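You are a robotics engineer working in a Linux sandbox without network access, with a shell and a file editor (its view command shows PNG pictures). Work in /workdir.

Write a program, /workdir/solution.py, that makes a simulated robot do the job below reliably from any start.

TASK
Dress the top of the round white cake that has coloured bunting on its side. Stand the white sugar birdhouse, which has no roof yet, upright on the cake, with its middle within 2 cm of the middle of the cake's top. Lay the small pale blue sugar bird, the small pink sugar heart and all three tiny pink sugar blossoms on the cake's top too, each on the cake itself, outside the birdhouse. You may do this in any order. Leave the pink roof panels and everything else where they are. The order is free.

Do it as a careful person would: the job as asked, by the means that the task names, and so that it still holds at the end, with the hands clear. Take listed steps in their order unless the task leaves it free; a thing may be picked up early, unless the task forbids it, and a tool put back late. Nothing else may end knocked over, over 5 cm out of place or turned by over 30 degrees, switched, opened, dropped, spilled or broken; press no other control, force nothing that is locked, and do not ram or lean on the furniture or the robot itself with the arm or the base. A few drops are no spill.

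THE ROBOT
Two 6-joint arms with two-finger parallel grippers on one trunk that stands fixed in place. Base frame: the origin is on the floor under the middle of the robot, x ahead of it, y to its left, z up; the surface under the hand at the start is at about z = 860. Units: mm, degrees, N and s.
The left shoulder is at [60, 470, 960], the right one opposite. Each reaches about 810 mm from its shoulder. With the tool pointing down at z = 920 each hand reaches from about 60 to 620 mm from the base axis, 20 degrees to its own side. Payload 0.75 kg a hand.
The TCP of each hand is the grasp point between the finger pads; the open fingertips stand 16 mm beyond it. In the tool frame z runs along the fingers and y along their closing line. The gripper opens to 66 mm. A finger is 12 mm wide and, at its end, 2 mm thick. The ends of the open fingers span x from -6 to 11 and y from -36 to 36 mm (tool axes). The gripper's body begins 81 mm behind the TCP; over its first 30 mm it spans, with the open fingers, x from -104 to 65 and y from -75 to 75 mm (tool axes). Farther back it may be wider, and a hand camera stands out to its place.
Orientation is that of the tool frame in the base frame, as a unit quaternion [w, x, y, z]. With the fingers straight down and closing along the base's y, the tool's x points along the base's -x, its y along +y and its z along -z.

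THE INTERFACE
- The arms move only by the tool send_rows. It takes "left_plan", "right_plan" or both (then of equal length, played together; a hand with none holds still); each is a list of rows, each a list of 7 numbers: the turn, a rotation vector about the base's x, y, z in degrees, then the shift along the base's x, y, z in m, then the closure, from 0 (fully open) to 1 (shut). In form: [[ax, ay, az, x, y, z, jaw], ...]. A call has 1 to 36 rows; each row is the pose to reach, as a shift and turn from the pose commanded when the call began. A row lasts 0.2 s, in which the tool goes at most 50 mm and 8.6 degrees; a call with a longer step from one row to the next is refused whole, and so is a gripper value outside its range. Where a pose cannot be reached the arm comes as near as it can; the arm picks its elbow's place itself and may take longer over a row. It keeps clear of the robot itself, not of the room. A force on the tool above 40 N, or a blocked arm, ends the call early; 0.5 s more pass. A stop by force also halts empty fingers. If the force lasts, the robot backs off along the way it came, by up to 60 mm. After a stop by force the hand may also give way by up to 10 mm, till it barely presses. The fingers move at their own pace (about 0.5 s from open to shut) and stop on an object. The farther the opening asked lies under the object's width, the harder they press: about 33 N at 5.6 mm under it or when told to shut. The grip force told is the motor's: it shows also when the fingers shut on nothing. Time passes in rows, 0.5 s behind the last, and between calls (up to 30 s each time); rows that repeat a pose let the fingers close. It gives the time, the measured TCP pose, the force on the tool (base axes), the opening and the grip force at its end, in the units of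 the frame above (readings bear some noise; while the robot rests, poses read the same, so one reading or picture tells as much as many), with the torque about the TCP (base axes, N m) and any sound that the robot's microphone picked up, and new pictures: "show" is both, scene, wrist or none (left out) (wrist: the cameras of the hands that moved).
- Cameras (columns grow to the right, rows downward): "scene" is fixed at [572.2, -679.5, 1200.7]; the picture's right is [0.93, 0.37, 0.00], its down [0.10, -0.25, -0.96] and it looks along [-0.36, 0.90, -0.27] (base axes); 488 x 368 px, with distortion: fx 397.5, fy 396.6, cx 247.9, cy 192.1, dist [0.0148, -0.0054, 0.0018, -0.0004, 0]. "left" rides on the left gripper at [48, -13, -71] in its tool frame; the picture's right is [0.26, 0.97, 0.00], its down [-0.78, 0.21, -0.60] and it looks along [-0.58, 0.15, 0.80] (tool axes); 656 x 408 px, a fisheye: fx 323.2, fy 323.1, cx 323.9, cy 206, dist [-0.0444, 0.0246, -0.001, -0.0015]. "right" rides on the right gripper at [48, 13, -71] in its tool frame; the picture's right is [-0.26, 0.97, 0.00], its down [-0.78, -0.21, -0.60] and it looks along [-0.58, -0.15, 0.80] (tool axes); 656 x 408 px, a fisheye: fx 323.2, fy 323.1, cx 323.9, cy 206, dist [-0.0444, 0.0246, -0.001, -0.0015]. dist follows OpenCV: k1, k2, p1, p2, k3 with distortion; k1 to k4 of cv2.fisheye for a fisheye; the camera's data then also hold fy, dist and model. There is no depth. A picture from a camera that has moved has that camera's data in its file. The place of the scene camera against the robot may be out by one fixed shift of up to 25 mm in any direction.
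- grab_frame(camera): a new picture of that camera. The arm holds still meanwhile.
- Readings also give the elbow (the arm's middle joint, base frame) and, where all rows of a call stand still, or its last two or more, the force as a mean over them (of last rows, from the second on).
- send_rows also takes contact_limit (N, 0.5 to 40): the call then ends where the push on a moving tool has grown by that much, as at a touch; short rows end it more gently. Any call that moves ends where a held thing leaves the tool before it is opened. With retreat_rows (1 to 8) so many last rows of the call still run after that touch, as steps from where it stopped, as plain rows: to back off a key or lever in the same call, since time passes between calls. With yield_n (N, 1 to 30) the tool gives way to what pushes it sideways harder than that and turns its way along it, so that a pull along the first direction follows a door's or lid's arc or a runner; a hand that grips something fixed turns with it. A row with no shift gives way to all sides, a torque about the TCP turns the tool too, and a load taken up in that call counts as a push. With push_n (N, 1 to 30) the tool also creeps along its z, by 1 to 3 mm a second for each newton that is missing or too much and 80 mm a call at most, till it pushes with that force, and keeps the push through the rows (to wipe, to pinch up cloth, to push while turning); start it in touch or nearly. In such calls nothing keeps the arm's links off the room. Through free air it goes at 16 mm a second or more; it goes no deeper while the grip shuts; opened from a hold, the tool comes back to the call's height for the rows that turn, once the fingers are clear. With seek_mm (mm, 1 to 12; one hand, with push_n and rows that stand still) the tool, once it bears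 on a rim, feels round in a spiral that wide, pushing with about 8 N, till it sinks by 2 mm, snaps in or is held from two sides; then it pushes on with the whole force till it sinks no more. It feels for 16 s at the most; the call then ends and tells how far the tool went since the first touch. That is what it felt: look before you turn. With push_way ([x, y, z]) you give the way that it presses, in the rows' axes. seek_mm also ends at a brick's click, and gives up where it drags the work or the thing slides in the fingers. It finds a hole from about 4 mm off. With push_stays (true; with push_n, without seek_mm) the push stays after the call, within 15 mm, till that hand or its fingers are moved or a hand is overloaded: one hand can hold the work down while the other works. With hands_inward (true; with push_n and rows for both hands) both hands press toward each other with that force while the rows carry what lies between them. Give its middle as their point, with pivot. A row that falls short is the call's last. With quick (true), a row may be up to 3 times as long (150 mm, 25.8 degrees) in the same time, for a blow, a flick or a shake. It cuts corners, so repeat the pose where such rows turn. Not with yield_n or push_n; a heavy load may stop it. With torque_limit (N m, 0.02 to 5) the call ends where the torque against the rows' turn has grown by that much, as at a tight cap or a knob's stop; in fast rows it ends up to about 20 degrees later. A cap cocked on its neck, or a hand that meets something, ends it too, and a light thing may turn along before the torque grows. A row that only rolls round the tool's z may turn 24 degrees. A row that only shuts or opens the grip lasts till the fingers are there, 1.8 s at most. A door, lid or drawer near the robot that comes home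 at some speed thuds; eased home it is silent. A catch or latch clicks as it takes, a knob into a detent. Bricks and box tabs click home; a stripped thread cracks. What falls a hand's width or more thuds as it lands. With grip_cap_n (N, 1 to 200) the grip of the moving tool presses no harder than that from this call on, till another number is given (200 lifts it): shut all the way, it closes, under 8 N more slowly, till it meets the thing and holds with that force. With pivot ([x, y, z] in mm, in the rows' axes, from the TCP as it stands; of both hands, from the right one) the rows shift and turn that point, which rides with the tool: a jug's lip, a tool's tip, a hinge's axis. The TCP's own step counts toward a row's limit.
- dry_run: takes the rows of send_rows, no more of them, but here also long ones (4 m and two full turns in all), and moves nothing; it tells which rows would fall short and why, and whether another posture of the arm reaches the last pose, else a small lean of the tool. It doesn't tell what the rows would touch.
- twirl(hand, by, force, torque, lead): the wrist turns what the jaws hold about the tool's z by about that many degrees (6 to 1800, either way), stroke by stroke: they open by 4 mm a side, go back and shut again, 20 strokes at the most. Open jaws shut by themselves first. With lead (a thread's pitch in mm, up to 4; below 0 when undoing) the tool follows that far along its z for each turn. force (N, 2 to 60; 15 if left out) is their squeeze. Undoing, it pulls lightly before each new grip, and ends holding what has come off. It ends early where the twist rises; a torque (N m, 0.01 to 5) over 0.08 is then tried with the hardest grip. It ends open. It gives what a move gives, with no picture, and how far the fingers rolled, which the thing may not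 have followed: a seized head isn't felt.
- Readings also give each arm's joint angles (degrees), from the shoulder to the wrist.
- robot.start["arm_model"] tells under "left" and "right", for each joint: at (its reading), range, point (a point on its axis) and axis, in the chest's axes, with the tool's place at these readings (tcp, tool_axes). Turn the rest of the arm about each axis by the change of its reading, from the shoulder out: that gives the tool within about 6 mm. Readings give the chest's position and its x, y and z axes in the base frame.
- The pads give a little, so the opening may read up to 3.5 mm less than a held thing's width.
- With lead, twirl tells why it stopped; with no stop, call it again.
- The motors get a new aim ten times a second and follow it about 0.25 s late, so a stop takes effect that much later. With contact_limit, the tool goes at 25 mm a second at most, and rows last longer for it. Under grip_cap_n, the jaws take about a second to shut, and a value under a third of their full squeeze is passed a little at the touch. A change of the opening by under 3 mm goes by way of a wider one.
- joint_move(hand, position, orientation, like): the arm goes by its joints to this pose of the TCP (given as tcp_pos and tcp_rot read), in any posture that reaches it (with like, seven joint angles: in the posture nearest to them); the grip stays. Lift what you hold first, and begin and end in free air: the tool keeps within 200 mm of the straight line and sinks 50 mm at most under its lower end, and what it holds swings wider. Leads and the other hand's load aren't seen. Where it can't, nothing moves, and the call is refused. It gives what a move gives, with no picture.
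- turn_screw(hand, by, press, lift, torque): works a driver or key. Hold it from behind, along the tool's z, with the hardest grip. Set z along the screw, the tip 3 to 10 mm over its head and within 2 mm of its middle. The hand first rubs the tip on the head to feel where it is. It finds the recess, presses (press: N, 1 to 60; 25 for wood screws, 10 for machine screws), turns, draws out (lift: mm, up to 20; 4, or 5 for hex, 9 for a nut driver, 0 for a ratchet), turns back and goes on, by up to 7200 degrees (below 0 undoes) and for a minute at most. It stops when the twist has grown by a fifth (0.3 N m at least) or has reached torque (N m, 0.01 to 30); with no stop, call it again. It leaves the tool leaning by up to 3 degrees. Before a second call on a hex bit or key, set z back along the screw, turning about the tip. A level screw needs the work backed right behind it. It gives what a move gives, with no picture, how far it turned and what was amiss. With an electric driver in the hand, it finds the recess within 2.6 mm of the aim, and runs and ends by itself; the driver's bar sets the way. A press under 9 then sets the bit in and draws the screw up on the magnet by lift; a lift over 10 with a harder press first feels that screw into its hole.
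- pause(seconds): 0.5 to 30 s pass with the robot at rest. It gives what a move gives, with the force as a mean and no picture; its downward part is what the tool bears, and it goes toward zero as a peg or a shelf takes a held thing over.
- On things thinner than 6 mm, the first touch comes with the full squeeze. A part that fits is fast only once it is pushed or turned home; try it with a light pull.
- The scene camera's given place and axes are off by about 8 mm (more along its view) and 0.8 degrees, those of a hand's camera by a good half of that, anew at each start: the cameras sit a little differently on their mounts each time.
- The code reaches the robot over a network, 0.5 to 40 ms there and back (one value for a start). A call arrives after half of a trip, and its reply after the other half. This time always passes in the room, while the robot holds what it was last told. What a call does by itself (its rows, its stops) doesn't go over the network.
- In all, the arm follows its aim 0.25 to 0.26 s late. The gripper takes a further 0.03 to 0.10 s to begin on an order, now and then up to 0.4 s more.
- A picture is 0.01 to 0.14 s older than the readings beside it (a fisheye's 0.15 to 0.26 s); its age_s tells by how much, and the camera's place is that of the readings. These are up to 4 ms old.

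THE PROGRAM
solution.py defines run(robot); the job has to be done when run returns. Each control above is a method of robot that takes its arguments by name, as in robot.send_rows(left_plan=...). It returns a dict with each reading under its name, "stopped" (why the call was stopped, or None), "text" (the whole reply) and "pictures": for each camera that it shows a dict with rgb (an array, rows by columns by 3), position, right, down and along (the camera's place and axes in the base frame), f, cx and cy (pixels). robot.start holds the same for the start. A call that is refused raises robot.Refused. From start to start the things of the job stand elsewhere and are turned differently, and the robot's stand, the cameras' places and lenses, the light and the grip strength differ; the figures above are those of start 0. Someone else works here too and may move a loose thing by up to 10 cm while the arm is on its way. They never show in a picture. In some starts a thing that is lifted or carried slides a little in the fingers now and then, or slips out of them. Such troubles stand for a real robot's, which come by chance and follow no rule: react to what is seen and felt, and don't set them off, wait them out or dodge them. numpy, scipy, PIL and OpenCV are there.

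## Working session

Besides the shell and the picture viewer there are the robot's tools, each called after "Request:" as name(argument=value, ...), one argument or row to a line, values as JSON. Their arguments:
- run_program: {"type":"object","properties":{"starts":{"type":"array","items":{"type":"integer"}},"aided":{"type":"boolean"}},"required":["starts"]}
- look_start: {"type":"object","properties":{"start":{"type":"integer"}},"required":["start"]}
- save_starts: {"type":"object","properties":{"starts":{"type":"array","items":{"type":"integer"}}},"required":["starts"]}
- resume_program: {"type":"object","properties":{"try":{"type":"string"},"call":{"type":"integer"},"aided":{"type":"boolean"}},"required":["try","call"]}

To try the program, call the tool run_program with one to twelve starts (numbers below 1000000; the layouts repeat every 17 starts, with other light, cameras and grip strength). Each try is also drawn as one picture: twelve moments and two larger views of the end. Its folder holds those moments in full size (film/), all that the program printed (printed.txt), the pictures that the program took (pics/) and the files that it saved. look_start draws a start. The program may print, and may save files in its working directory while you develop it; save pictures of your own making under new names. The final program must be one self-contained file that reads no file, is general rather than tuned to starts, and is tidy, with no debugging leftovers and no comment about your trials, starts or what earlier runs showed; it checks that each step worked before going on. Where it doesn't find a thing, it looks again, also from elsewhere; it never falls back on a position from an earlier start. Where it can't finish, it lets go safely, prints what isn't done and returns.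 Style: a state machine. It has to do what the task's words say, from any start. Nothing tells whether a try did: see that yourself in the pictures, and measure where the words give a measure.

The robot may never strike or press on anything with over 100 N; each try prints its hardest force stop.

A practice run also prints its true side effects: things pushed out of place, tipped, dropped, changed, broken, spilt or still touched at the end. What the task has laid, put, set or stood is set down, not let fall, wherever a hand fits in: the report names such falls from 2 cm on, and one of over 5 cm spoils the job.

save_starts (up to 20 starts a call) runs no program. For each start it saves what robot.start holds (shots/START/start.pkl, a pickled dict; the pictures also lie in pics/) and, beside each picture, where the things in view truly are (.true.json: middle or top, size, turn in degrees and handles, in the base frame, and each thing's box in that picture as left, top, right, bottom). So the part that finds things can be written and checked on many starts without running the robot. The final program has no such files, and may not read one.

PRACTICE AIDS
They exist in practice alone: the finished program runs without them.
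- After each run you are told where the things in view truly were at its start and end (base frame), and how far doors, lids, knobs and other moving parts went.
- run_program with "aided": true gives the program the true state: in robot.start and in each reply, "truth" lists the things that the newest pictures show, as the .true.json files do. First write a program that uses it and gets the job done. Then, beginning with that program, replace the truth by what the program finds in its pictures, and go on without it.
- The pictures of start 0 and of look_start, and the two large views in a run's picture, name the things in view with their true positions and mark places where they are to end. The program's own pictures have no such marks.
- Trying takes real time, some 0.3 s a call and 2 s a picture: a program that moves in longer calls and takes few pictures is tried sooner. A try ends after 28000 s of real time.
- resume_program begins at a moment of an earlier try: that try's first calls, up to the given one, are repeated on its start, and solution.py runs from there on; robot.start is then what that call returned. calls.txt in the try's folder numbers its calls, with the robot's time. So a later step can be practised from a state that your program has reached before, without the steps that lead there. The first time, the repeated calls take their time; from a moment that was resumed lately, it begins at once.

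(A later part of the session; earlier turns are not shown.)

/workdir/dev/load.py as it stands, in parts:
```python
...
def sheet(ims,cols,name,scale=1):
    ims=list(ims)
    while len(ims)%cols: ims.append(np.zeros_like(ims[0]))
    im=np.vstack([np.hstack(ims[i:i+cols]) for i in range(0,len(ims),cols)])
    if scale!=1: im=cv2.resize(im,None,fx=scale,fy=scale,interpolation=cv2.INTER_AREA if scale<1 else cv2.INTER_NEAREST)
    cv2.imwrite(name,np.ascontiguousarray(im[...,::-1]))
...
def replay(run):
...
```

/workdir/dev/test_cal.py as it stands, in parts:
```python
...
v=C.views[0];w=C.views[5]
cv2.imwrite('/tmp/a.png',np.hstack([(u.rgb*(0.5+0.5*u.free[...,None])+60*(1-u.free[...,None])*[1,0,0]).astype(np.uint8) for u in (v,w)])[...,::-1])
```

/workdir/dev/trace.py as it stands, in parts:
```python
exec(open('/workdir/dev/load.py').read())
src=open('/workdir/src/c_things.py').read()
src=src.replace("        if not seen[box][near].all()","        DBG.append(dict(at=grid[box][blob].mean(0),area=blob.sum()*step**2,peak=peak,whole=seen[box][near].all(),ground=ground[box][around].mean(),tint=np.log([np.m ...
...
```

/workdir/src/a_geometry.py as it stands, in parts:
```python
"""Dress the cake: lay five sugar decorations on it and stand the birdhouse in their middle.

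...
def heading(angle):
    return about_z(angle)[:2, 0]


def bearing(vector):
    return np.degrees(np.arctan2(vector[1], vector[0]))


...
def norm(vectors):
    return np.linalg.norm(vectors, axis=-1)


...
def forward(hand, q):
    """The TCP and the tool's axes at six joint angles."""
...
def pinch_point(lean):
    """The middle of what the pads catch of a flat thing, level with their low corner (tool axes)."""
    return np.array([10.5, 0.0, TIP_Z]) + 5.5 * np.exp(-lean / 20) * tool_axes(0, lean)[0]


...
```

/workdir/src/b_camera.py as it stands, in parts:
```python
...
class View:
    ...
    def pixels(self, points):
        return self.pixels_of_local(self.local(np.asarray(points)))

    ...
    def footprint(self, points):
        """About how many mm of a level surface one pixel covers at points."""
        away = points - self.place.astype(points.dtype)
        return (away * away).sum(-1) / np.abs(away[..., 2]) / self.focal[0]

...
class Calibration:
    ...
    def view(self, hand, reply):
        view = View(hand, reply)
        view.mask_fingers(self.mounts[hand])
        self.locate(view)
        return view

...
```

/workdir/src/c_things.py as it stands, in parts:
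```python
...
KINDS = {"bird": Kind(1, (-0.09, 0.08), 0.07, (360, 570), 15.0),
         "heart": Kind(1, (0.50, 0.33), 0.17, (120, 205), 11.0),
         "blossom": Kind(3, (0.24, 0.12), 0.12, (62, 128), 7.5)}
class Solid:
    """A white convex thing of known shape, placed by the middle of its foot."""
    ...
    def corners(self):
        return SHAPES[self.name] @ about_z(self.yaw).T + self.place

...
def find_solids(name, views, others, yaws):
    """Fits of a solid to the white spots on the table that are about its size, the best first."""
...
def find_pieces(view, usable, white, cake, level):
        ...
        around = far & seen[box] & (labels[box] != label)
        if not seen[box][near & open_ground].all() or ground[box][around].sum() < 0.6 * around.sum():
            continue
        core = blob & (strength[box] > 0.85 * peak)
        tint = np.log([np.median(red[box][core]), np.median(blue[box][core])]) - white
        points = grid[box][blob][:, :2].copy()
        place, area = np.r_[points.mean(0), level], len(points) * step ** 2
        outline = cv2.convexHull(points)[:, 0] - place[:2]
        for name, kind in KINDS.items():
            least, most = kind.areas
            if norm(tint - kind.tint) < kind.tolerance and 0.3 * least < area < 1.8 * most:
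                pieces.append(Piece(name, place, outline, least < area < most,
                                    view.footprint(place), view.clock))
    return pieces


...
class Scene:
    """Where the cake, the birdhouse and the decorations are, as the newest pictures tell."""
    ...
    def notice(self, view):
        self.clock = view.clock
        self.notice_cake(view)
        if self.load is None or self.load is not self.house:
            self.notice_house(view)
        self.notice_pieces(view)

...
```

```bash
cd /workdir && cat > /tmp/h3.py <<'E'
exec(open('/workdir/dev/load.py').read())
ims=[]
for run,i,hs in (('012_start18',32,(60,70,80)),('012_start14',49,(22,)),('012_start2',None,(22,56)),('012_start3',None,(22,)),('012_start23',36,(22,)),('012_start7',None,(22,))):
    L,V,C=replay(run)
    if i is None: i=[j for j,v in enumerate(V) if 43<v.opening<47][0]
    v=V[i];tcp,A=forward(v.hand,v.joints+C.offsets[v.hand])
    lean=np.degrees(np.arccos(-A[2,2]));yaw=bearing(A[:,1])-90
    p=tcp+A@pinch_point(lean);print(run,i,p,lean,yaw)
    im=v.rgb.copy()
    for h,col in zip(hs,((255,0,0),(0,200,0),(0,0,255))):
        c=Solid('birdhouse',p-h*UP,yaw).corners()
        for a,b in [(k,(k+1)%5) for k in range(5)]+[(5+k,5+(k+1)%5) for k in range(5)]+[(k,k+5) for k in (0,1,2,4)]:
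            px=v.pixels(c[a]+np.linspace(0,1,20)[:,None]*(c[b]-c[a]))
            cv2.polylines(im,[np.int32(px)],False,col,1)
    ims.append(im)
sheet(ims,2,'/tmp/a.png')
E
python /tmp/h3.py
```

```text
012_start18 32 [ 351.48   45.83 1012.14] 20.90659213291708 59.46234056217031
012_start14 49 [ 339.49   -3.37 1009.5 ] 7.790822117050468 50.65919641730051
012_start2 35 [ 343.44   -0.47 1041.15] 14.092318222404687 65.24291712292637
012_start3 32 [ 348.16   50.79 1009.54] 25.434706481892054 69.63077848484537
012_start23 36 [ 338.03    3.67 1010.15] 14.707473595575198 49.918258253891736
012_start7 34 [ 335.83   -1.95 1010.27] 7.926000844808374 55.201033039253105
```

View /tmp/a.png

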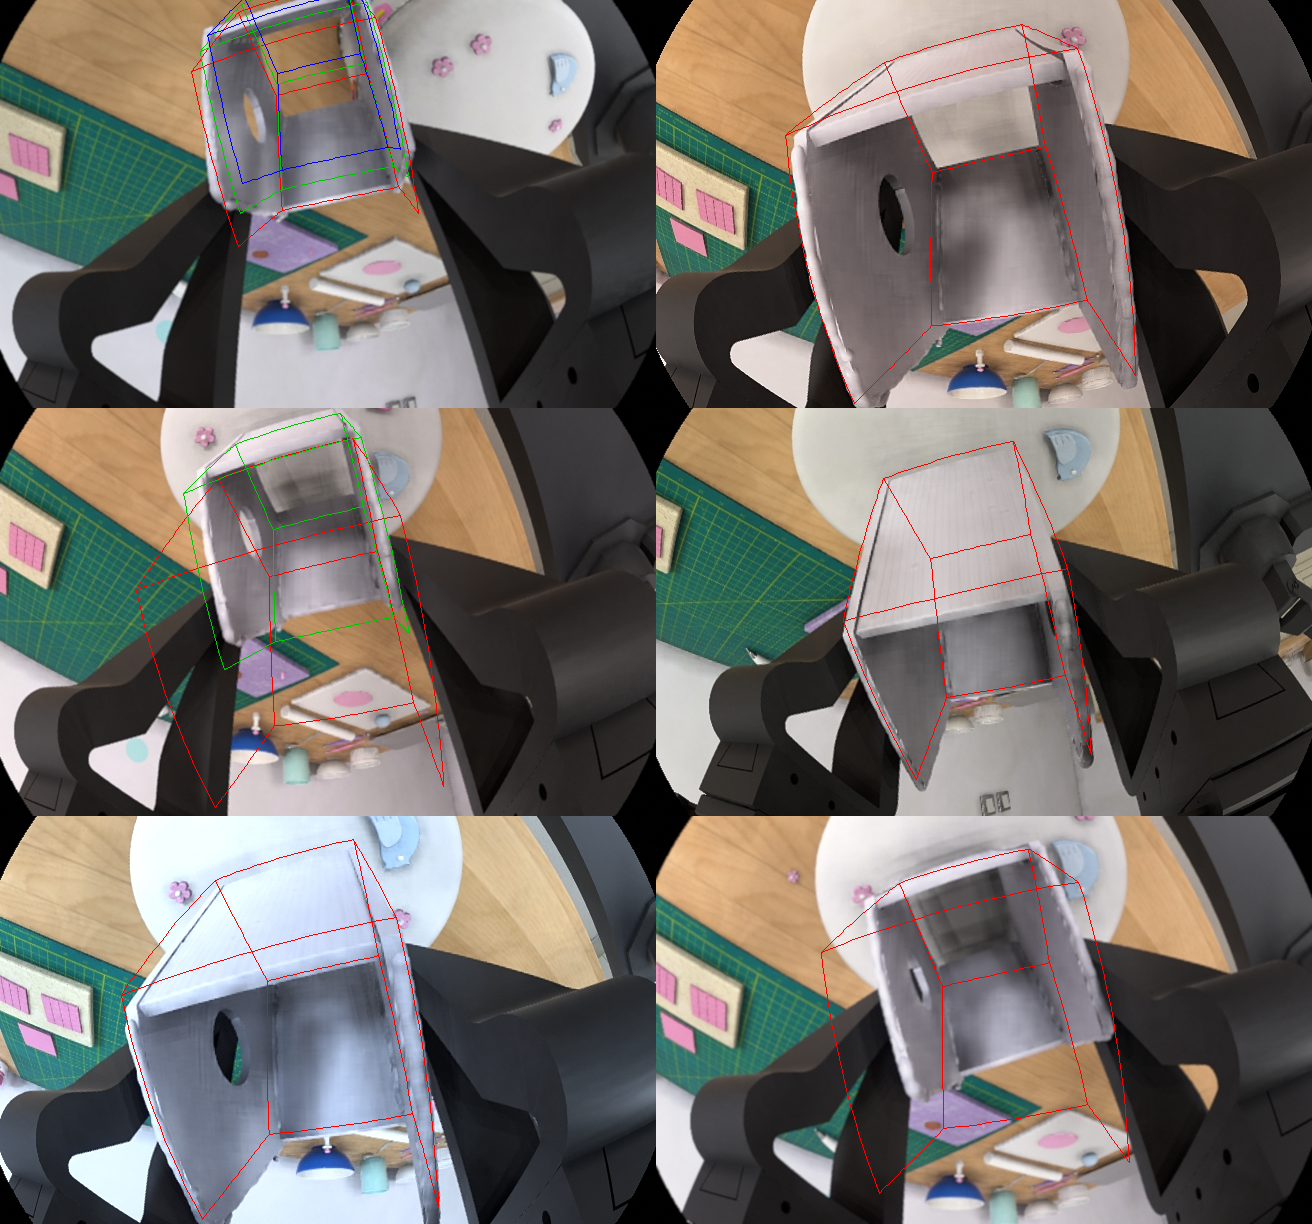

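```bash
cd /workdir && for s in 2 13 25; do echo == $s; grep -E 'pieces|^(search|take|nudge|inspect)|   lay' runs/012_start$s/log.txt | sed -e 's/\.0//g' -e "s/'//g" -e 's/blossom/bl/g' | cut -c1-210 | uniq; done; grep -E 'pieces|^(search|take|nudge|inspect)|   lay' runs/012_start14/log.txt | sed -e 's/\.0//g' -e "s/'//g" -e 's/blossom/bl/g' | cut -c1-210 | tail -3
```

```text
== 2
   pieces [(bl, [348, 298, 860], 1), (bird, [494, 256, 860], 1), (heart, [261, 172, 860], 1), (bl, [263, -222, 860], 1), (bl, [435, -232, 860], 1)] house [483.51 -69.17 860.  ] cake [345.62   0.64 860.  ]
take bird [493. 254. 882. -40.   0.]
   lay [ 312.37   39.66  960.   -120.      0.  ] 17.1
   pieces [(bl, [348, 298, 860], 1), (heart, [261, 172, 860], 1), (bl, [263, -222, 860], 1), (bl, [435, -232, 860], 1), (bird, [315, 40, 960], 1)] house [485.16 -698 860.  ] cake [343.39   2.25 860.  ]
take heart [262. 173. 882. -90.   0.]
   lay [ 296.3    -1.34  960.   -100.      0.  ] 13.1
   pieces [(bl, [348, 298, 860], 1), (bl, [435, -232, 860], 1), (heart, [295, 0, 960], 1), (bird, [314, 40, 960], 1)] house [485.16 -698 860.  ] cake [342.99   2.36 860.  ]
take bl [348. 297. 882. -30.   0.]
   lay [367.49  44.8  960.    -0.     0.  ] 9.2
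   pieces [(bl, [435, -232, 860], 1), (heart, [297, 0, 960], 1), (bird, [316, 40, 960], 1), (bl, [367, 46, 960], 1)] house [485.16 -698 860.  ] cake [345.19   2.28 860.  ]
take bl [ 434. -231.  882.   30.    0.]
   lay [367.79 -43.57 960.    40.     0.  ] 9.6
   pieces [(bird, [317, 37, 960], 1), (bl, [368, 43, 960], 1), (heart, [295, -3, 960], 1), (bl, [369, -44, 960], 1)] house [482.51 -68.81 860.  ] cake [345.83  -0.66 860.  ]
search bl [ 359.  -56. 1022.   40.    0.]
   pieces [(heart, [297, -5, 960], 1), (bird, [317, 36, 960], 1), (bl, [369, 41, 960], 1), (bl, [371, -45, 960], 1)] house [483.85 -69.38 860.  ] cake [346.38  -0.47 860.  ]
search bl [ 372.  -86. 1060.  109.    8.]
   pieces [(heart, [295, -4, 960], 1), (bird, [315, 36, 960], 1), (bl, [367, 41, 960], 1), (bl, [369, -45, 960], 1)] house [482.8  -70.22 860.  ] cake [345.61  -15 860.  ]
search bl [ 297.  -78. 1060.   59.    8.]
   pieces [(heart, [296, -3, 960], 1), (bird, [315, 37, 960], 1), (bl, [368, 42, 960], 1), (bl, [262, -217, 860], 1), (bl, [369, -43, 960], 1)] house [482.8  -70.22 860.  ] cake [346.15  -0.   860.  ]
take bl [ 262. -221.  882.   40.    0.]
   lay [318.62 -43.32 960.    40.     0.  ] 9.5
   pieces [(bird, [313, 36, 960], 1), (heart, [295, -3, 960], 1), (bl, [320, -43, 960], 1), (bl, [368, 43, 960], 1), (bl, [369, -44, 960], 1)] house [483.27 -696 860.  ] cake [344.11  -1.17 860.  ]
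take birdhouse [477. -74. 973.   0.  15.]
   lay [ 344.11   -1.17 1016.     65.     15.  ] 45.3
   pieces [(bl, [369, 42, 960], 1), (heart, [295, -5, 960], 1), (bird, [315, 35, 960], 1), (bl, [320, -45, 960], 1), (bl, [369, -45, 960], 1)] house [342.77  -0.67 960.  ] cake [345.4   -1.58 860.  ]
inspect birdhouse [ 297.  -78. 1068.   59.    8.]
   pieces [(bl, [320, -41, 960], 1), (bl, [369, -42, 960], 1), (heart, [296, 1, 960], 1), (bird, [316, 41, 960], 1), (bl, [369, 46, 960], 1)] house [342.76   2.62 960.  ] cake [345.39   1.71 860.  ]
inspect birdhouse [ 373.   84. 1068. -109.    8.]
== 13
   pieces [(bl, [427, 306, 860], 1), (bird, [512, 204, 860], 1), (heart, [435, 104, 860], 1), (bl, [471, -274, 860], 1), (bl, [416, -114, 860], 1)] house [ 4826 -164.68  860.  ] cake [340.59  -2.2  860.  ]
take bird [513. 204. 882. -60.   0.]
   lay [ 301.1    291  960.   -120.      0.  ] 16.9
   pieces [(bl, [427, 306, 860], 1), (bl, [471, -274, 860], 1), (bl, [416, -114, 860], 1), (heart, [436, 106, 860], 1), (bird, [301, 30, 960], 1)] house [ 483.56 -164.46  860.  ] cake [340.67  -0.51 860.  ]
take heart [ 436.  106.  882. -100.    8.]
   lay [365.57  40.17 960.   -40.     8.  ] 13.4
   pieces [(bl, [427, 306, 860], 1), (bl, [471, -274, 860], 1), (bl, [416, -114, 860], 1), (bird, [301, 28, 960], 1), (heart, [365, 41, 960], 1)] house [ 482.38 -164.47  860.  ] cake [341.13  -1.79 860.  ]
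take bl [427. 306. 882. -20.   0.]
   lay [325.99  44.81 960.    40.     0.  ] 9.3
   pieces [(bl, [471, -274, 860], 1), (bl, [416, -114, 860], 1), (bird, [301, 29, 960], 1), (bl, [324, 44, 960], 1), (heart, [365, 40, 960], 1)] house [ 482.38 -164.47  860.  ] cake [341.76  -1.47 860.  ]
take bl [ 472. -274.  882.   60.    0.]
   lay [366.26 -43.91 960.    60.     0.  ] 9.4
   pieces [(bird, [301, 26, 960], 1), (bl, [325, 41, 960], 1), (bl, [417, -115, 860], 1), (heart, [366, 39, 960], 1), (bl, [366, -45, 960], 1)] house [ 483.53 -1663  860.  ] cake [341.88  -3.68 860.  ]
take birdhouse [ 481. -165.  973.    0.    8.]
   lay [341.88  -3.68 982.    50.     8.  ] 45.4
   pieces [(heart, [365, 41, 960], 1), (bl, [365, -44, 960], 1), (bird, [299, 28, 960], 1), (bl, [323, 44, 960], 1)] house [343.23  -2.58 960.  ] cake [340.58  -21 860.  ]
search birdhouse [ 253.  -18. 1068.    9.    8.]
   pieces [(bl, [366, -43, 960], 1), (bird, [300, 29, 960], 1), (bl, [326, 46, 960], 1), (heart, [367, 42, 960], 1)] house [340.63  -4.18 960.  ] cake [341.46  -1.42 860.  ]
search birdhouse [ 372.   81. 1068. -109.    8.]
   pieces [(bl, [366, -43, 960], 1), (bird, [300, 30, 960], 1), (bl, [324, 46, 960], 1), (heart, [365, 42, 960], 1)] house [342.26  -2.53 960.  ] cake [341.22  -1.38 860.  ]
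search birdhouse [ 296.   74. 1068.  -59.    8.]
   pieces [(bl, [365, -43, 960], 1), (heart, [364, 42, 960], 1), (bird, [299, 29, 960], 1), (bl, [323, 44, 960], 1)] house [341.43  -2.41 960.  ] cake [340.66  -1.33 860.  ]
search birdhouse [ 253.   11. 1068.   -9.    8.]
   pieces [(bl, [365, -44, 960], 1), (heart, [364, 41, 960], 1), (bird, [299, 29, 960], 1), (bl, [324, 44, 960], 1)] house [343.28  -2.51 960.  ] cake [340.75  -1.88 860.  ]
search birdhouse [ 253.  -18. 1068.    9.    8.]
   pieces [(heart, [366, 41, 960], 1), (bird, [302, 28, 960], 1), (bl, [326, 43, 960], 1), (bl, [368, -45, 960], 1)] house [341.12  -31 960.  ] cake [343.    -2.56 860.  ]
search birdhouse [ 371.  -89. 1068.  109.    8.]
   pieces [(heart, [365, 40, 960], 1), (bird, [300, 27, 960], 1), (bl, [324, 42, 960], 1), (bl, [416, -115, 860], 1), (bl, [366, -45, 960], 1)] house [339.64  -3.87 960.  ] cake [341.52  -3.41 860.  ]
take bl [ 417. -116.  882.   90.   15.]
   lay [289.94  -0.96 960.   -20.    15.  ] 9.2
   pieces [(heart, [364, 42, 960], 1), (bl, [366, -45, 960], 1), (bl, [293, -0, 960], 1), (bird, [300, 30, 960], 1), (bl, [324, 45, 960], 1)] house [344.22  -2.42 960.  ] cake [340.73  -0.72 860.  ]
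inspect bl [ 257.  -21. 1068.  -20.   15.]
   pieces [(bl, [368, -45, 960], 1), (bird, [302, 31, 960], 1), (bl, [296, 1, 960], 1), (bl, [326, 46, 960], 1), (heart, [367, 42, 960], 1)] house [340.76  -4.34 960.  ] cake [341.84  -12 860.  ]
inspect bl [ 369.   84. 1068. -109.    8.]
   pieces [(bird, [303, 29, 960], 1), (bl, [297, -0, 960], 1), (bl, [328, 45, 960], 1), (heart, [368, 41, 960], 1), (bl, [368, -45, 960], 1)] house [340.95  -2.33 960.  ] cake [3432  -2.54 860.  ]
inspect bl [ 369.  -86. 1068.  109.    8.]
== 25
   pieces [(bird, [466, 146, 860], 1), (heart, [299, 279, 860], 1), (bl, [328, 149, 860], 1), (bird, [524, -428, 860], 0), (bl, [475, -137, 860], 1), (bl, [411, -150, 860], 1)] house [ 441.79 -260.38  860.  ] c
take bird [465. 144. 882. -20.   0.]
   lay [ 307.96   35.35  960.   -120.      0.  ] 16.6
   pieces [(heart, [299, 279, 860], 1), (bl, [328, 149, 860], 1), (bird, [524, -428, 860], 0), (bl, [475, -137, 860], 1), (bl, [411, -150, 860], 1), (bird, [309, 38, 960], 1)] house [ 441.79 -260.38  860.  ] ca
take heart [299. 280. 882. -70.   0.]
   lay [ 290.13   -1.13  960.   -100.      0.  ] 12.9
   pieces [(bird, [524, -428, 860], 0), (bl, [475, -137, 860], 1), (bl, [411, -150, 860], 1), (bl, [328, 151, 860], 1), (heart, [292, -2, 960], 1), (bird, [309, 38, 960], 1)] house [ 442.58 -264.24  860.  ] cak
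take bl [328. 149. 882. -50.   8.]
   lay [364.56  39.72 960.   -40.     8.  ] 9.2
   pieces [(bird, [524, -428, 860], 0), (bl, [475, -137, 860], 1), (bl, [411, -150, 860], 1), (heart, [294, -2, 960], 1), (bird, [311, 38, 960], 1), (bl, [365, 39, 960], 1)] house [ 442.58 -264.24  860.  ] cake
take bl [ 474. -136.  882.   40.    0.]
   lay [365.34 -44.38 960.    40.     0.  ] 9.2
   pieces [(bird, [524, -428, 860], 0), (bl, [365, 39, 960], 1), (bl, [411, -151, 860], 1), (heart, [292, -4, 960], 1), (bird, [309, 36, 960], 1), (bl, [366, -44, 960], 1)] house [ 441.93 -261.42  860.  ] cake 
take bl [ 410. -149.  882.  -40.    0.]
   lay [ 409.77 -148.63  860.    -40.      0.  ] 9.6
   pieces [(bird, [524, -428, 860], 0), (bl, [365, 39, 960], 1), (heart, [292, -4, 960], 1), (bird, [309, 36, 960], 1), (bl, [366, -44, 960], 1), (bl, [410, -150, 860], 1)] house [ 439.25 -259.24  860.  ] cake 
take bl [ 411. -150.  882.  -50.    0.]
   lay [ 409.93 -149.1   860.    -50.      0.  ] 9
   pieces [(bird, [524, -428, 860], 0), (bl, [365, 39, 960], 1), (heart, [292, -4, 960], 1), (bird, [309, 36, 960], 1), (bl, [366, -44, 960], 1), (bl, [409, -147, 860], 1)] house [ 439.65 -258.19  860.  ] cake 
take bl [ 408. -148.  882.  -40.    0.]
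   lay [ 408.24 -1474  860.    -40.      0.  ] 9.4
   pieces [(bird, [524, -428, 860], 0), (bl, [365, 39, 960], 1), (heart, [292, -4, 960], 1), (bird, [309, 36, 960], 1), (bl, [366, -44, 960], 1), (bl, [408, -148, 860], 1)] house [ 439.12 -258.87  860.  ] cake 
take bl [ 408. -148.  882.  -40.    0.]
   lay [316.29 -43.89 960.   100.     0.  ] 9.3
   pieces [(bird, [524, -428, 860], 0), (heart, [292, -3, 960], 1), (bird, [310, 37, 960], 1), (bl, [316, -44, 960], 1), (bl, [366, -43, 960], 1), (bl, [366, 38, 960], 1)] house [ 439.33 -258.89  860.  ] cake [
take birdhouse [ 439. -260.  973.   -0.   15.]
   lay [340.58  -28 982.    60.    15.  ] 45.5
   pieces [(bird, [524, -428, 860], 0), (bl, [365, 40, 960], 1), (bird, [308, 38, 960], 1), (bl, [365, -43, 960], 1), (heart, [292, -2, 960], 1)] house [344.32  -1.56 960.  ] cake [339.47  -0.65 860.  ]
search birdhouse [ 252.  -16. 1068.    9.    8.]
   pieces [(bird, [524, -428, 860], 0), (bird, [309, 37, 960], 1), (bl, [366, -44, 960], 1), (heart, [293, -3, 960], 1), (bl, [366, 40, 960], 1)] house [345.3   -2.48 960.  ] cake [340.45  -1.57 860.  ]
search birdhouse [ 370.   83. 1068. -109.    8.]
   pieces [(bird, [524, -428, 860], 0), (bird, [310, 37, 960], 1), (heart, [294, -3, 960], 1), (bl, [367, 40, 960], 1), (bl, [317, -45, 960], 1), (bl, [367, -44, 960], 1)] house [3405  -1.   960.  ] cake [341.6
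inspect birdhouse [ 370.  -87. 1068.  109.    8.]
   pieces [(bl, [297, 22, 960], 1), (heart, [317, 42, 960], 1), (bird, [455, -1, 860], 1), (bl, [375, -33, 960], 1), (bl, [313, -50, 960], 1)] house [339.87  -3.81 960.  ] cake [341.21  -1.25 860.  ]
search birdhouse [ 330.  370. 1068.  -20.    0.]
inspect birdhouse [ 330.  370. 1068.  -20.    0.]
```

```bash
cd /workdir && cp -r src /tmp/src_012 && cat > /tmp/st3.py <<'E'
exec(open('/workdir/dev/load.py').read())
import re
src=open('/workdir/src/c_things.py').read()
src=src.replace("        for name, kind in KINDS.items():\n            least, most","        BL.append((place,area,outline,tint,view.footprint(place),np.degrees(np.arctan2(norm(view.place[:2]-place[:2]),view.place[2]-level)),np.mean(rgb[box][core].max(-1)>262)))\n        for name, kind in KINDS.items():\n            least, most")
exec(src)
out=[]
for run in sys.argv[1:]:
    L,V,C=replay(run);BL=[]
    cake=next(f for f in find_solids('cake',V[:10],[],(0,)) if f.support>0.4)
    S=Scene(cake,V[:10])
    for i,v in enumerate(V[10:50],10):
        if 43<v.opening<47: S.house=None;continue
        BL=[];S.notice(v)
        out+=[(run,i)+b+(S.cake.place.copy(),) for b in BL]
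pickle.dump(out,open('/tmp/bl_%s.pkl'%sys.argv[1],'wb'))
E
(python /tmp/st3.py 012_start{2,3,5,14,15,13} & python /tmp/st3.py 012_start{7,10,17,23,18,25} ; wait) 2>&1 | tail -5
cat > /tmp/st4.py <<'E'
exec(open('/workdir/dev/load.py').read())
B=sum((pickle.load(open(f,'rb')) for f in glob.glob('/tmp/bl_012*.pkl')),[])
def cal(o): 
    w=[np.ptp(o@heading(a)) for a in range(0,180,10)];return min(w),max(w)
R=[]
for run,i,p,a,o,t,f,th,sat,ck in B:
    k=min(KINDS,key=lambda n:norm(t-KINDS[n].tint)/KINDS[n].tolerance);d=norm(t-KINDS[k].tint)/KINDS[k].tolerance
    R.append((run,i,p,k,d,a,*cal(o),f,th,sat,t))
for lev in (960,860):
  for k in KINDS:
    for lo,hi in((0,20),(20,30),(30,45),(45,90)):
        r=np.array([x[5:9] for x in R if x[2][2]==lev and x[3]==k and x[4]<1 and lo<=x[9]<hi and x[8]<1.0])
        if len(r): print(lev,k,lo,hi,len(r),'area',np.percentile(r[:,0],[0,5,50,95,100]).round(),'minw',np.percentile(r[:,1],[0,5,50,95,100]).round(1),'maxw',np.percentile(r[:,2],[0,5,50,95,100]).round(1))
print('unknown on cake')
for x in R:
    if x[2][2]==960 and x[4]>=1: print(x[0],x[1],x[2][:2].round(),x[3],round(x[4],1),np.round(x[5:11],1),x[11])
E
python /tmp/st4.py | head -120
```

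```text
960 bird 0 20 24 area [256. 293. 404. 419. 420.] minw [17.7 17.8 18.3 19.1 19.3] maxw [28.9 29.1 29.6 30.6 30.6]
960 bird 20 30 24 area [324. 349. 409. 431. 436.] minw [17.9 18.3 18.7 19.2 19.6] maxw [28.9 29.2 29.6 30.7 30.8]
960 bird 30 45 29 area [350. 388. 417. 436. 441.] minw [17.5 17.7 18.6 19.3 19.8] maxw [28.9 29.  30.1 30.7 30.8]
960 bird 45 90 3 area [410. 412. 434. 441. 442.] minw [18.1 18.1 18.4 18.9 19. ] maxw [30.3 30.3 30.5 30.5 30.5]
960 heart 0 20 12 area [110. 124. 136. 142. 143.] minw [11.  11.1 12.1 12.7 12.8] maxw [15.5 15.5 15.7 16.2 16.4]
960 heart 20 30 33 area [120. 129. 140. 148. 150.] minw [11.7 11.8 12.3 13.  13.1] maxw [15.1 15.3 15.9 16.3 16.3]
960 heart 30 45 35 area [117. 121. 140. 154. 162.] minw [11.1 11.2 12.3 13.3 13.9] maxw [14.6 15.2 16.  16.6 16.8]
960 heart 45 90 4 area [144. 145. 158. 163. 163.] minw [12.6 12.7 13.6 14.  14. ] maxw [15.7 15.7 16.  16.8 16.9]
960 blossom 0 20 24 area [70. 71. 72. 76. 76.] minw [9.1 9.1 9.7 9.8 9.8] maxw [10.1 10.1 10.4 10.6 10.7]
960 blossom 20 30 57 area [71. 72. 74. 78. 79.] minw [9.1 9.1 9.7 9.8 9.8] maxw [10.1 10.3 10.5 10.8 10.9]
960 blossom 30 45 68 area [71. 74. 78. 83. 85.] minw [ 9.1  9.1  9.8  9.8 10.1] maxw [10.2 10.4 10.7 11.1 11.5]
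960 blossom 45 90 11 area [72. 73. 79. 83. 83.] minw [ 9.5  9.5  9.8 10.1 10.1] maxw [10.7 10.9 11.5 11.8 11.9]
860 bird 0 20 9 area [426. 429. 437. 447. 450.] minw [18.3 18.3 18.8 19.3 19.3] maxw [29.6 29.8 30.2 30.4 30.5]
860 bird 20 30 17 area [421. 425. 438. 464. 464.] minw [18.3 18.3 18.8 19.8 20.3] maxw [29.8 29.9 30.5 30.9 31.5]
860 bird 30 45 4 area [433. 434. 449. 461. 462.] minw [18.5 18.5 19.1 19.7 19.7] maxw [30.4 30.4 30.6 30.8 30.8]
860 bird 45 90 2 area [456. 457. 461. 465. 465.] minw [18.2 18.2 18.5 18.9 18.9] maxw [31.  31.1 31.7 32.4 32.5]
860 heart 0 20 10 area [141. 142. 144. 148. 149.] minw [11.7 11.8 12.4 12.8 12.8] maxw [15.7 15.7 16.  16.2 16.2]
860 heart 20 30 11 area [146. 146. 150. 153. 154.] minw [12.3 12.4 13.  13.3 13.3] maxw [15.8 15.9 16.3 16.5 16.5]
860 heart 30 45 5 area [146. 147. 153. 156. 157.] minw [12.6 12.6 12.6 12.9 12.9] maxw [15.7 15.9 16.6 16.9 16.9]
860 blossom 0 20 49 area [81. 81. 85. 92. 95.] minw [ 9.1  9.8  9.8 10.3 10.4] maxw [10.3 10.5 10.7 11.  11.1]
860 blossom 20 30 44 area [82. 82. 85. 90. 96.] minw [ 9.8  9.8  9.8 10.4 10.5] maxw [10.6 10.7 10.9 11.3 11.5]
860 blossom 30 45 19 area [84. 87. 90. 95. 95.] minw [ 9.8  9.8  9.8 10.5 10.5] maxw [10.4 10.9 11.3 11.6 11.9]
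860 blossom 45 90 1 area [94. 94. 94. 94. 94.] minw [9.8 9.8 9.8 9.8 9.8] maxw [11.5 11.5 11.5 11.5 11.5]
unknown on cake
012_start7 35 [325. -24.] bird 1.1 [593.4  27.2  55.3   0.8  32.1   0. ] [-0.01  0.08]
012_start10 16 [294.  10.] heart 1.2 [144.1  12.6  16.4   0.6  29.3   0.7] [0.3  0.29]
012_start10 21 [296.  10.] heart 1.1 [141.6  12.3  15.5   0.6  29.6   0.6] [0.33 0.27]
012_start10 21 [356.   8.] blossom 2.3 [480.2  20.4  36.7   0.6  29.    0.5] [ 0.02 -0.05]
012_start10 21 [385.  -3.] bird 2.2 [63.2  7.9 14.1  0.7 35.1  1. ] [ 0.   -0.05]
012_start17 33 [333.  -8.] bird 1.3 [902.1  31.   61.3   0.8  33.1   0. ] [0.   0.07]
012_start18 33 [366.  77.] blossom 3.9 [21.1  2.3 10.2  1.1 44.1  0. ] [ 0.24 -0.35]
012_start25 43 [331. -20.] blossom 1.7 [262.6  10.1  44.3   0.9  32.4   0. ] [0.04 0.07]
012_start25 43 [340.  46.] bird 1.1 [53.9  3.  23.2  1.2 43.2  0.8] [-0.02  0.05]
012_start25 43 [364.   6.] blossom 1.3 [23.   3.5  8.2  1.1 40.   0. ] [0.09 0.07]
012_start25 44 [294.  35.] blossom 2.0 [46.1  5.5 12.4  0.8 28.9  0. ] [ 0.04 -0.01]
012_start25 44 [311.  16.] blossom 2.0 [24.   3.5  6.9  0.9 31.   0. ] [ 0.04 -0.01]
012_start25 44 [339.  39.] blossom 1.9 [53.4  7.3 10.4  1.  37.4  0. ] [ 0.05 -0.01]
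012_start25 44 [362.  50.] blossom 1.9 [34.3  4.2  8.6  1.1 41.6  0. ] [ 0.05 -0.01]
012_start25 45 [347.  14.] blossom 1.7 [22.   4.2  8.4  0.9 33.4  0. ] [0.06 0.04]
012_start25 45 [372. -23.] blossom 1.7 [45.6  7.6  9.5  1.  40.   0. ] [0.06 0.02]
012_start2 36 [331. -18.] bird 1.3 [485.6  26.5  47.4   0.8  32.9   0. ] [-0.    0.07]
012_start2 36 [341.  25.] bird 1.5 [83.8 10.5 21.   1.  40.9  0. ] [0.01 0.06]
012_start2 36 [339.  15.] bird 1.4 [20.1  3.8  7.1  1.  39.2  0. ] [0.   0.06]
012_start2 36 [401.  21.] bird 1.5 [21.6  3.  10.9  1.2 46.4  0. ] [0.01 0.06]
012_start2 37 [313. -14.] bird 1.5 [23.   3.1  8.6  1.1 40.7  0. ] [0.02 0.06]
012_start2 37 [332. -10.] bird 1.6 [100.    9.7  25.7   1.   39.    0. ] [0.02 0.05]
012_start2 37 [345.  12.] bird 1.8 [825.2  32.9  47.4   0.9  34.3   0. ] [0.03 0.05]
012_start2 37 [352. -45.] bird 1.5 [153.4  11.4  34.5   1.2  43.7   0. ] [0.01 0.06]
012_start2 37 [360. -26.] bird 1.4 [93.1 10.  17.   1.1 40.4  0. ] [0.01 0.05]
012_start3 33 [344.  81.] bird 1.3 [86.2  6.3 22.8  1.1 40.6  0. ] [0.   0.06]
012_start3 34 [338.  37.] bird 1.5 [591.9  19.4  56.5   1.   39.5   0. ] [0.01 0.06]
012_start3 34 [335.  55.] bird 1.8 [20.1  3.5  6.6  1.1 42.5  0. ] [0.03 0.05]
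012_start3 34 [340.  75.] bird 1.4 [51.9  5.2 12.2  1.3 45.3  0. ] [0.   0.06]
012_start3 34 [338.  94.] bird 1.4 [23.5  5.2  7.2  1.4 47.8  0. ] [0.   0.06]
012_start3 34 [344.  61.] bird 1.8 [37.2  8.3 11.3  1.2 43.2  0. ] [0.03 0.05]
012_start3 34 [361.  56.] bird 1.7 [20.1  3.   6.9  1.1 42.3  0. ] [0.02 0.05]
012_start3 34 [366.  46.] bird 1.6 [32.3  6.9 11.7  1.1 40.6  0. ] [0.02 0.05]
012_start3 34 [372.  82.] bird 1.7 [21.6  4.5  7.8  1.3 46.   0. ] [0.02 0.05]
012_start3 34 [372.  66.] bird 1.7 [22.5  3.7  7.6  1.2 43.8  0. ] [0.03 0.05]
012_start3 35 [351.  63.] blossom 1.8 [392.5  24.5  40.6   0.9  35.1   0. ] [0.04 0.05]
012_start3 35 [344. -11.] bird 1.6 [20.1  3.9  6.   1.3 47.3  0. ] [0.02 0.06]
012_start3 35 [353.  33.] bird 1.5 [38.7  5.4 11.4  1.  40.4  0. ] [0.01 0.06]
012_start3 35 [360.  38.] blossom 1.8 [27.9  5.5  8.5  1.  39.5  0. ] [0.04 0.04]
012_start3 35 [367.  26.] bird 1.3 [53.9  4.5 17.5  1.1 41.5  0. ] [-0.    0.06]
012_start3 35 [367.  48.] blossom 1.8 [105.8  13.8  17.9   1.   37.6   0. ] [0.04 0.04]
012_start3 35 [375.  11.] bird 1.4 [51.9  5.  14.4  1.2 43.8  0. ] [0.   0.06]
012_start5 32 [287.  -7.] heart 1.1 [147.5  11.9  16.6   1.7  58.6   0.3] [0.32 0.29]
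012_start5 35 [292.  -5.] blossom 1.1 [160.7  12.6  16.    1.9  59.5   0.1] [0.3  0.24]
012_start5 45 [289.  -0.] heart 1.1 [145.   12.3  16.3   1.   40.1   0. ] [0.33 0.27]
012_start13 29 [328. -18.] bird 1.6 [330.3  10.9  42.    0.9  33.    0. ] [0.02 0.06]
012_start13 29 [372.  10.] blossom 1.8 [22.5  4.2  6.4  1.1 42.1  0. ] [0.04 0.05]
012_start13 29 [377.  30.] bird 1.7 [59.3  7.  13.5  1.2 45.   0. ] [0.03 0.05]
012_start13 29 [382.  21.] bird 1.6 [26.   6.   9.1  1.2 44.3  0. ] [0.02 0.06]
```

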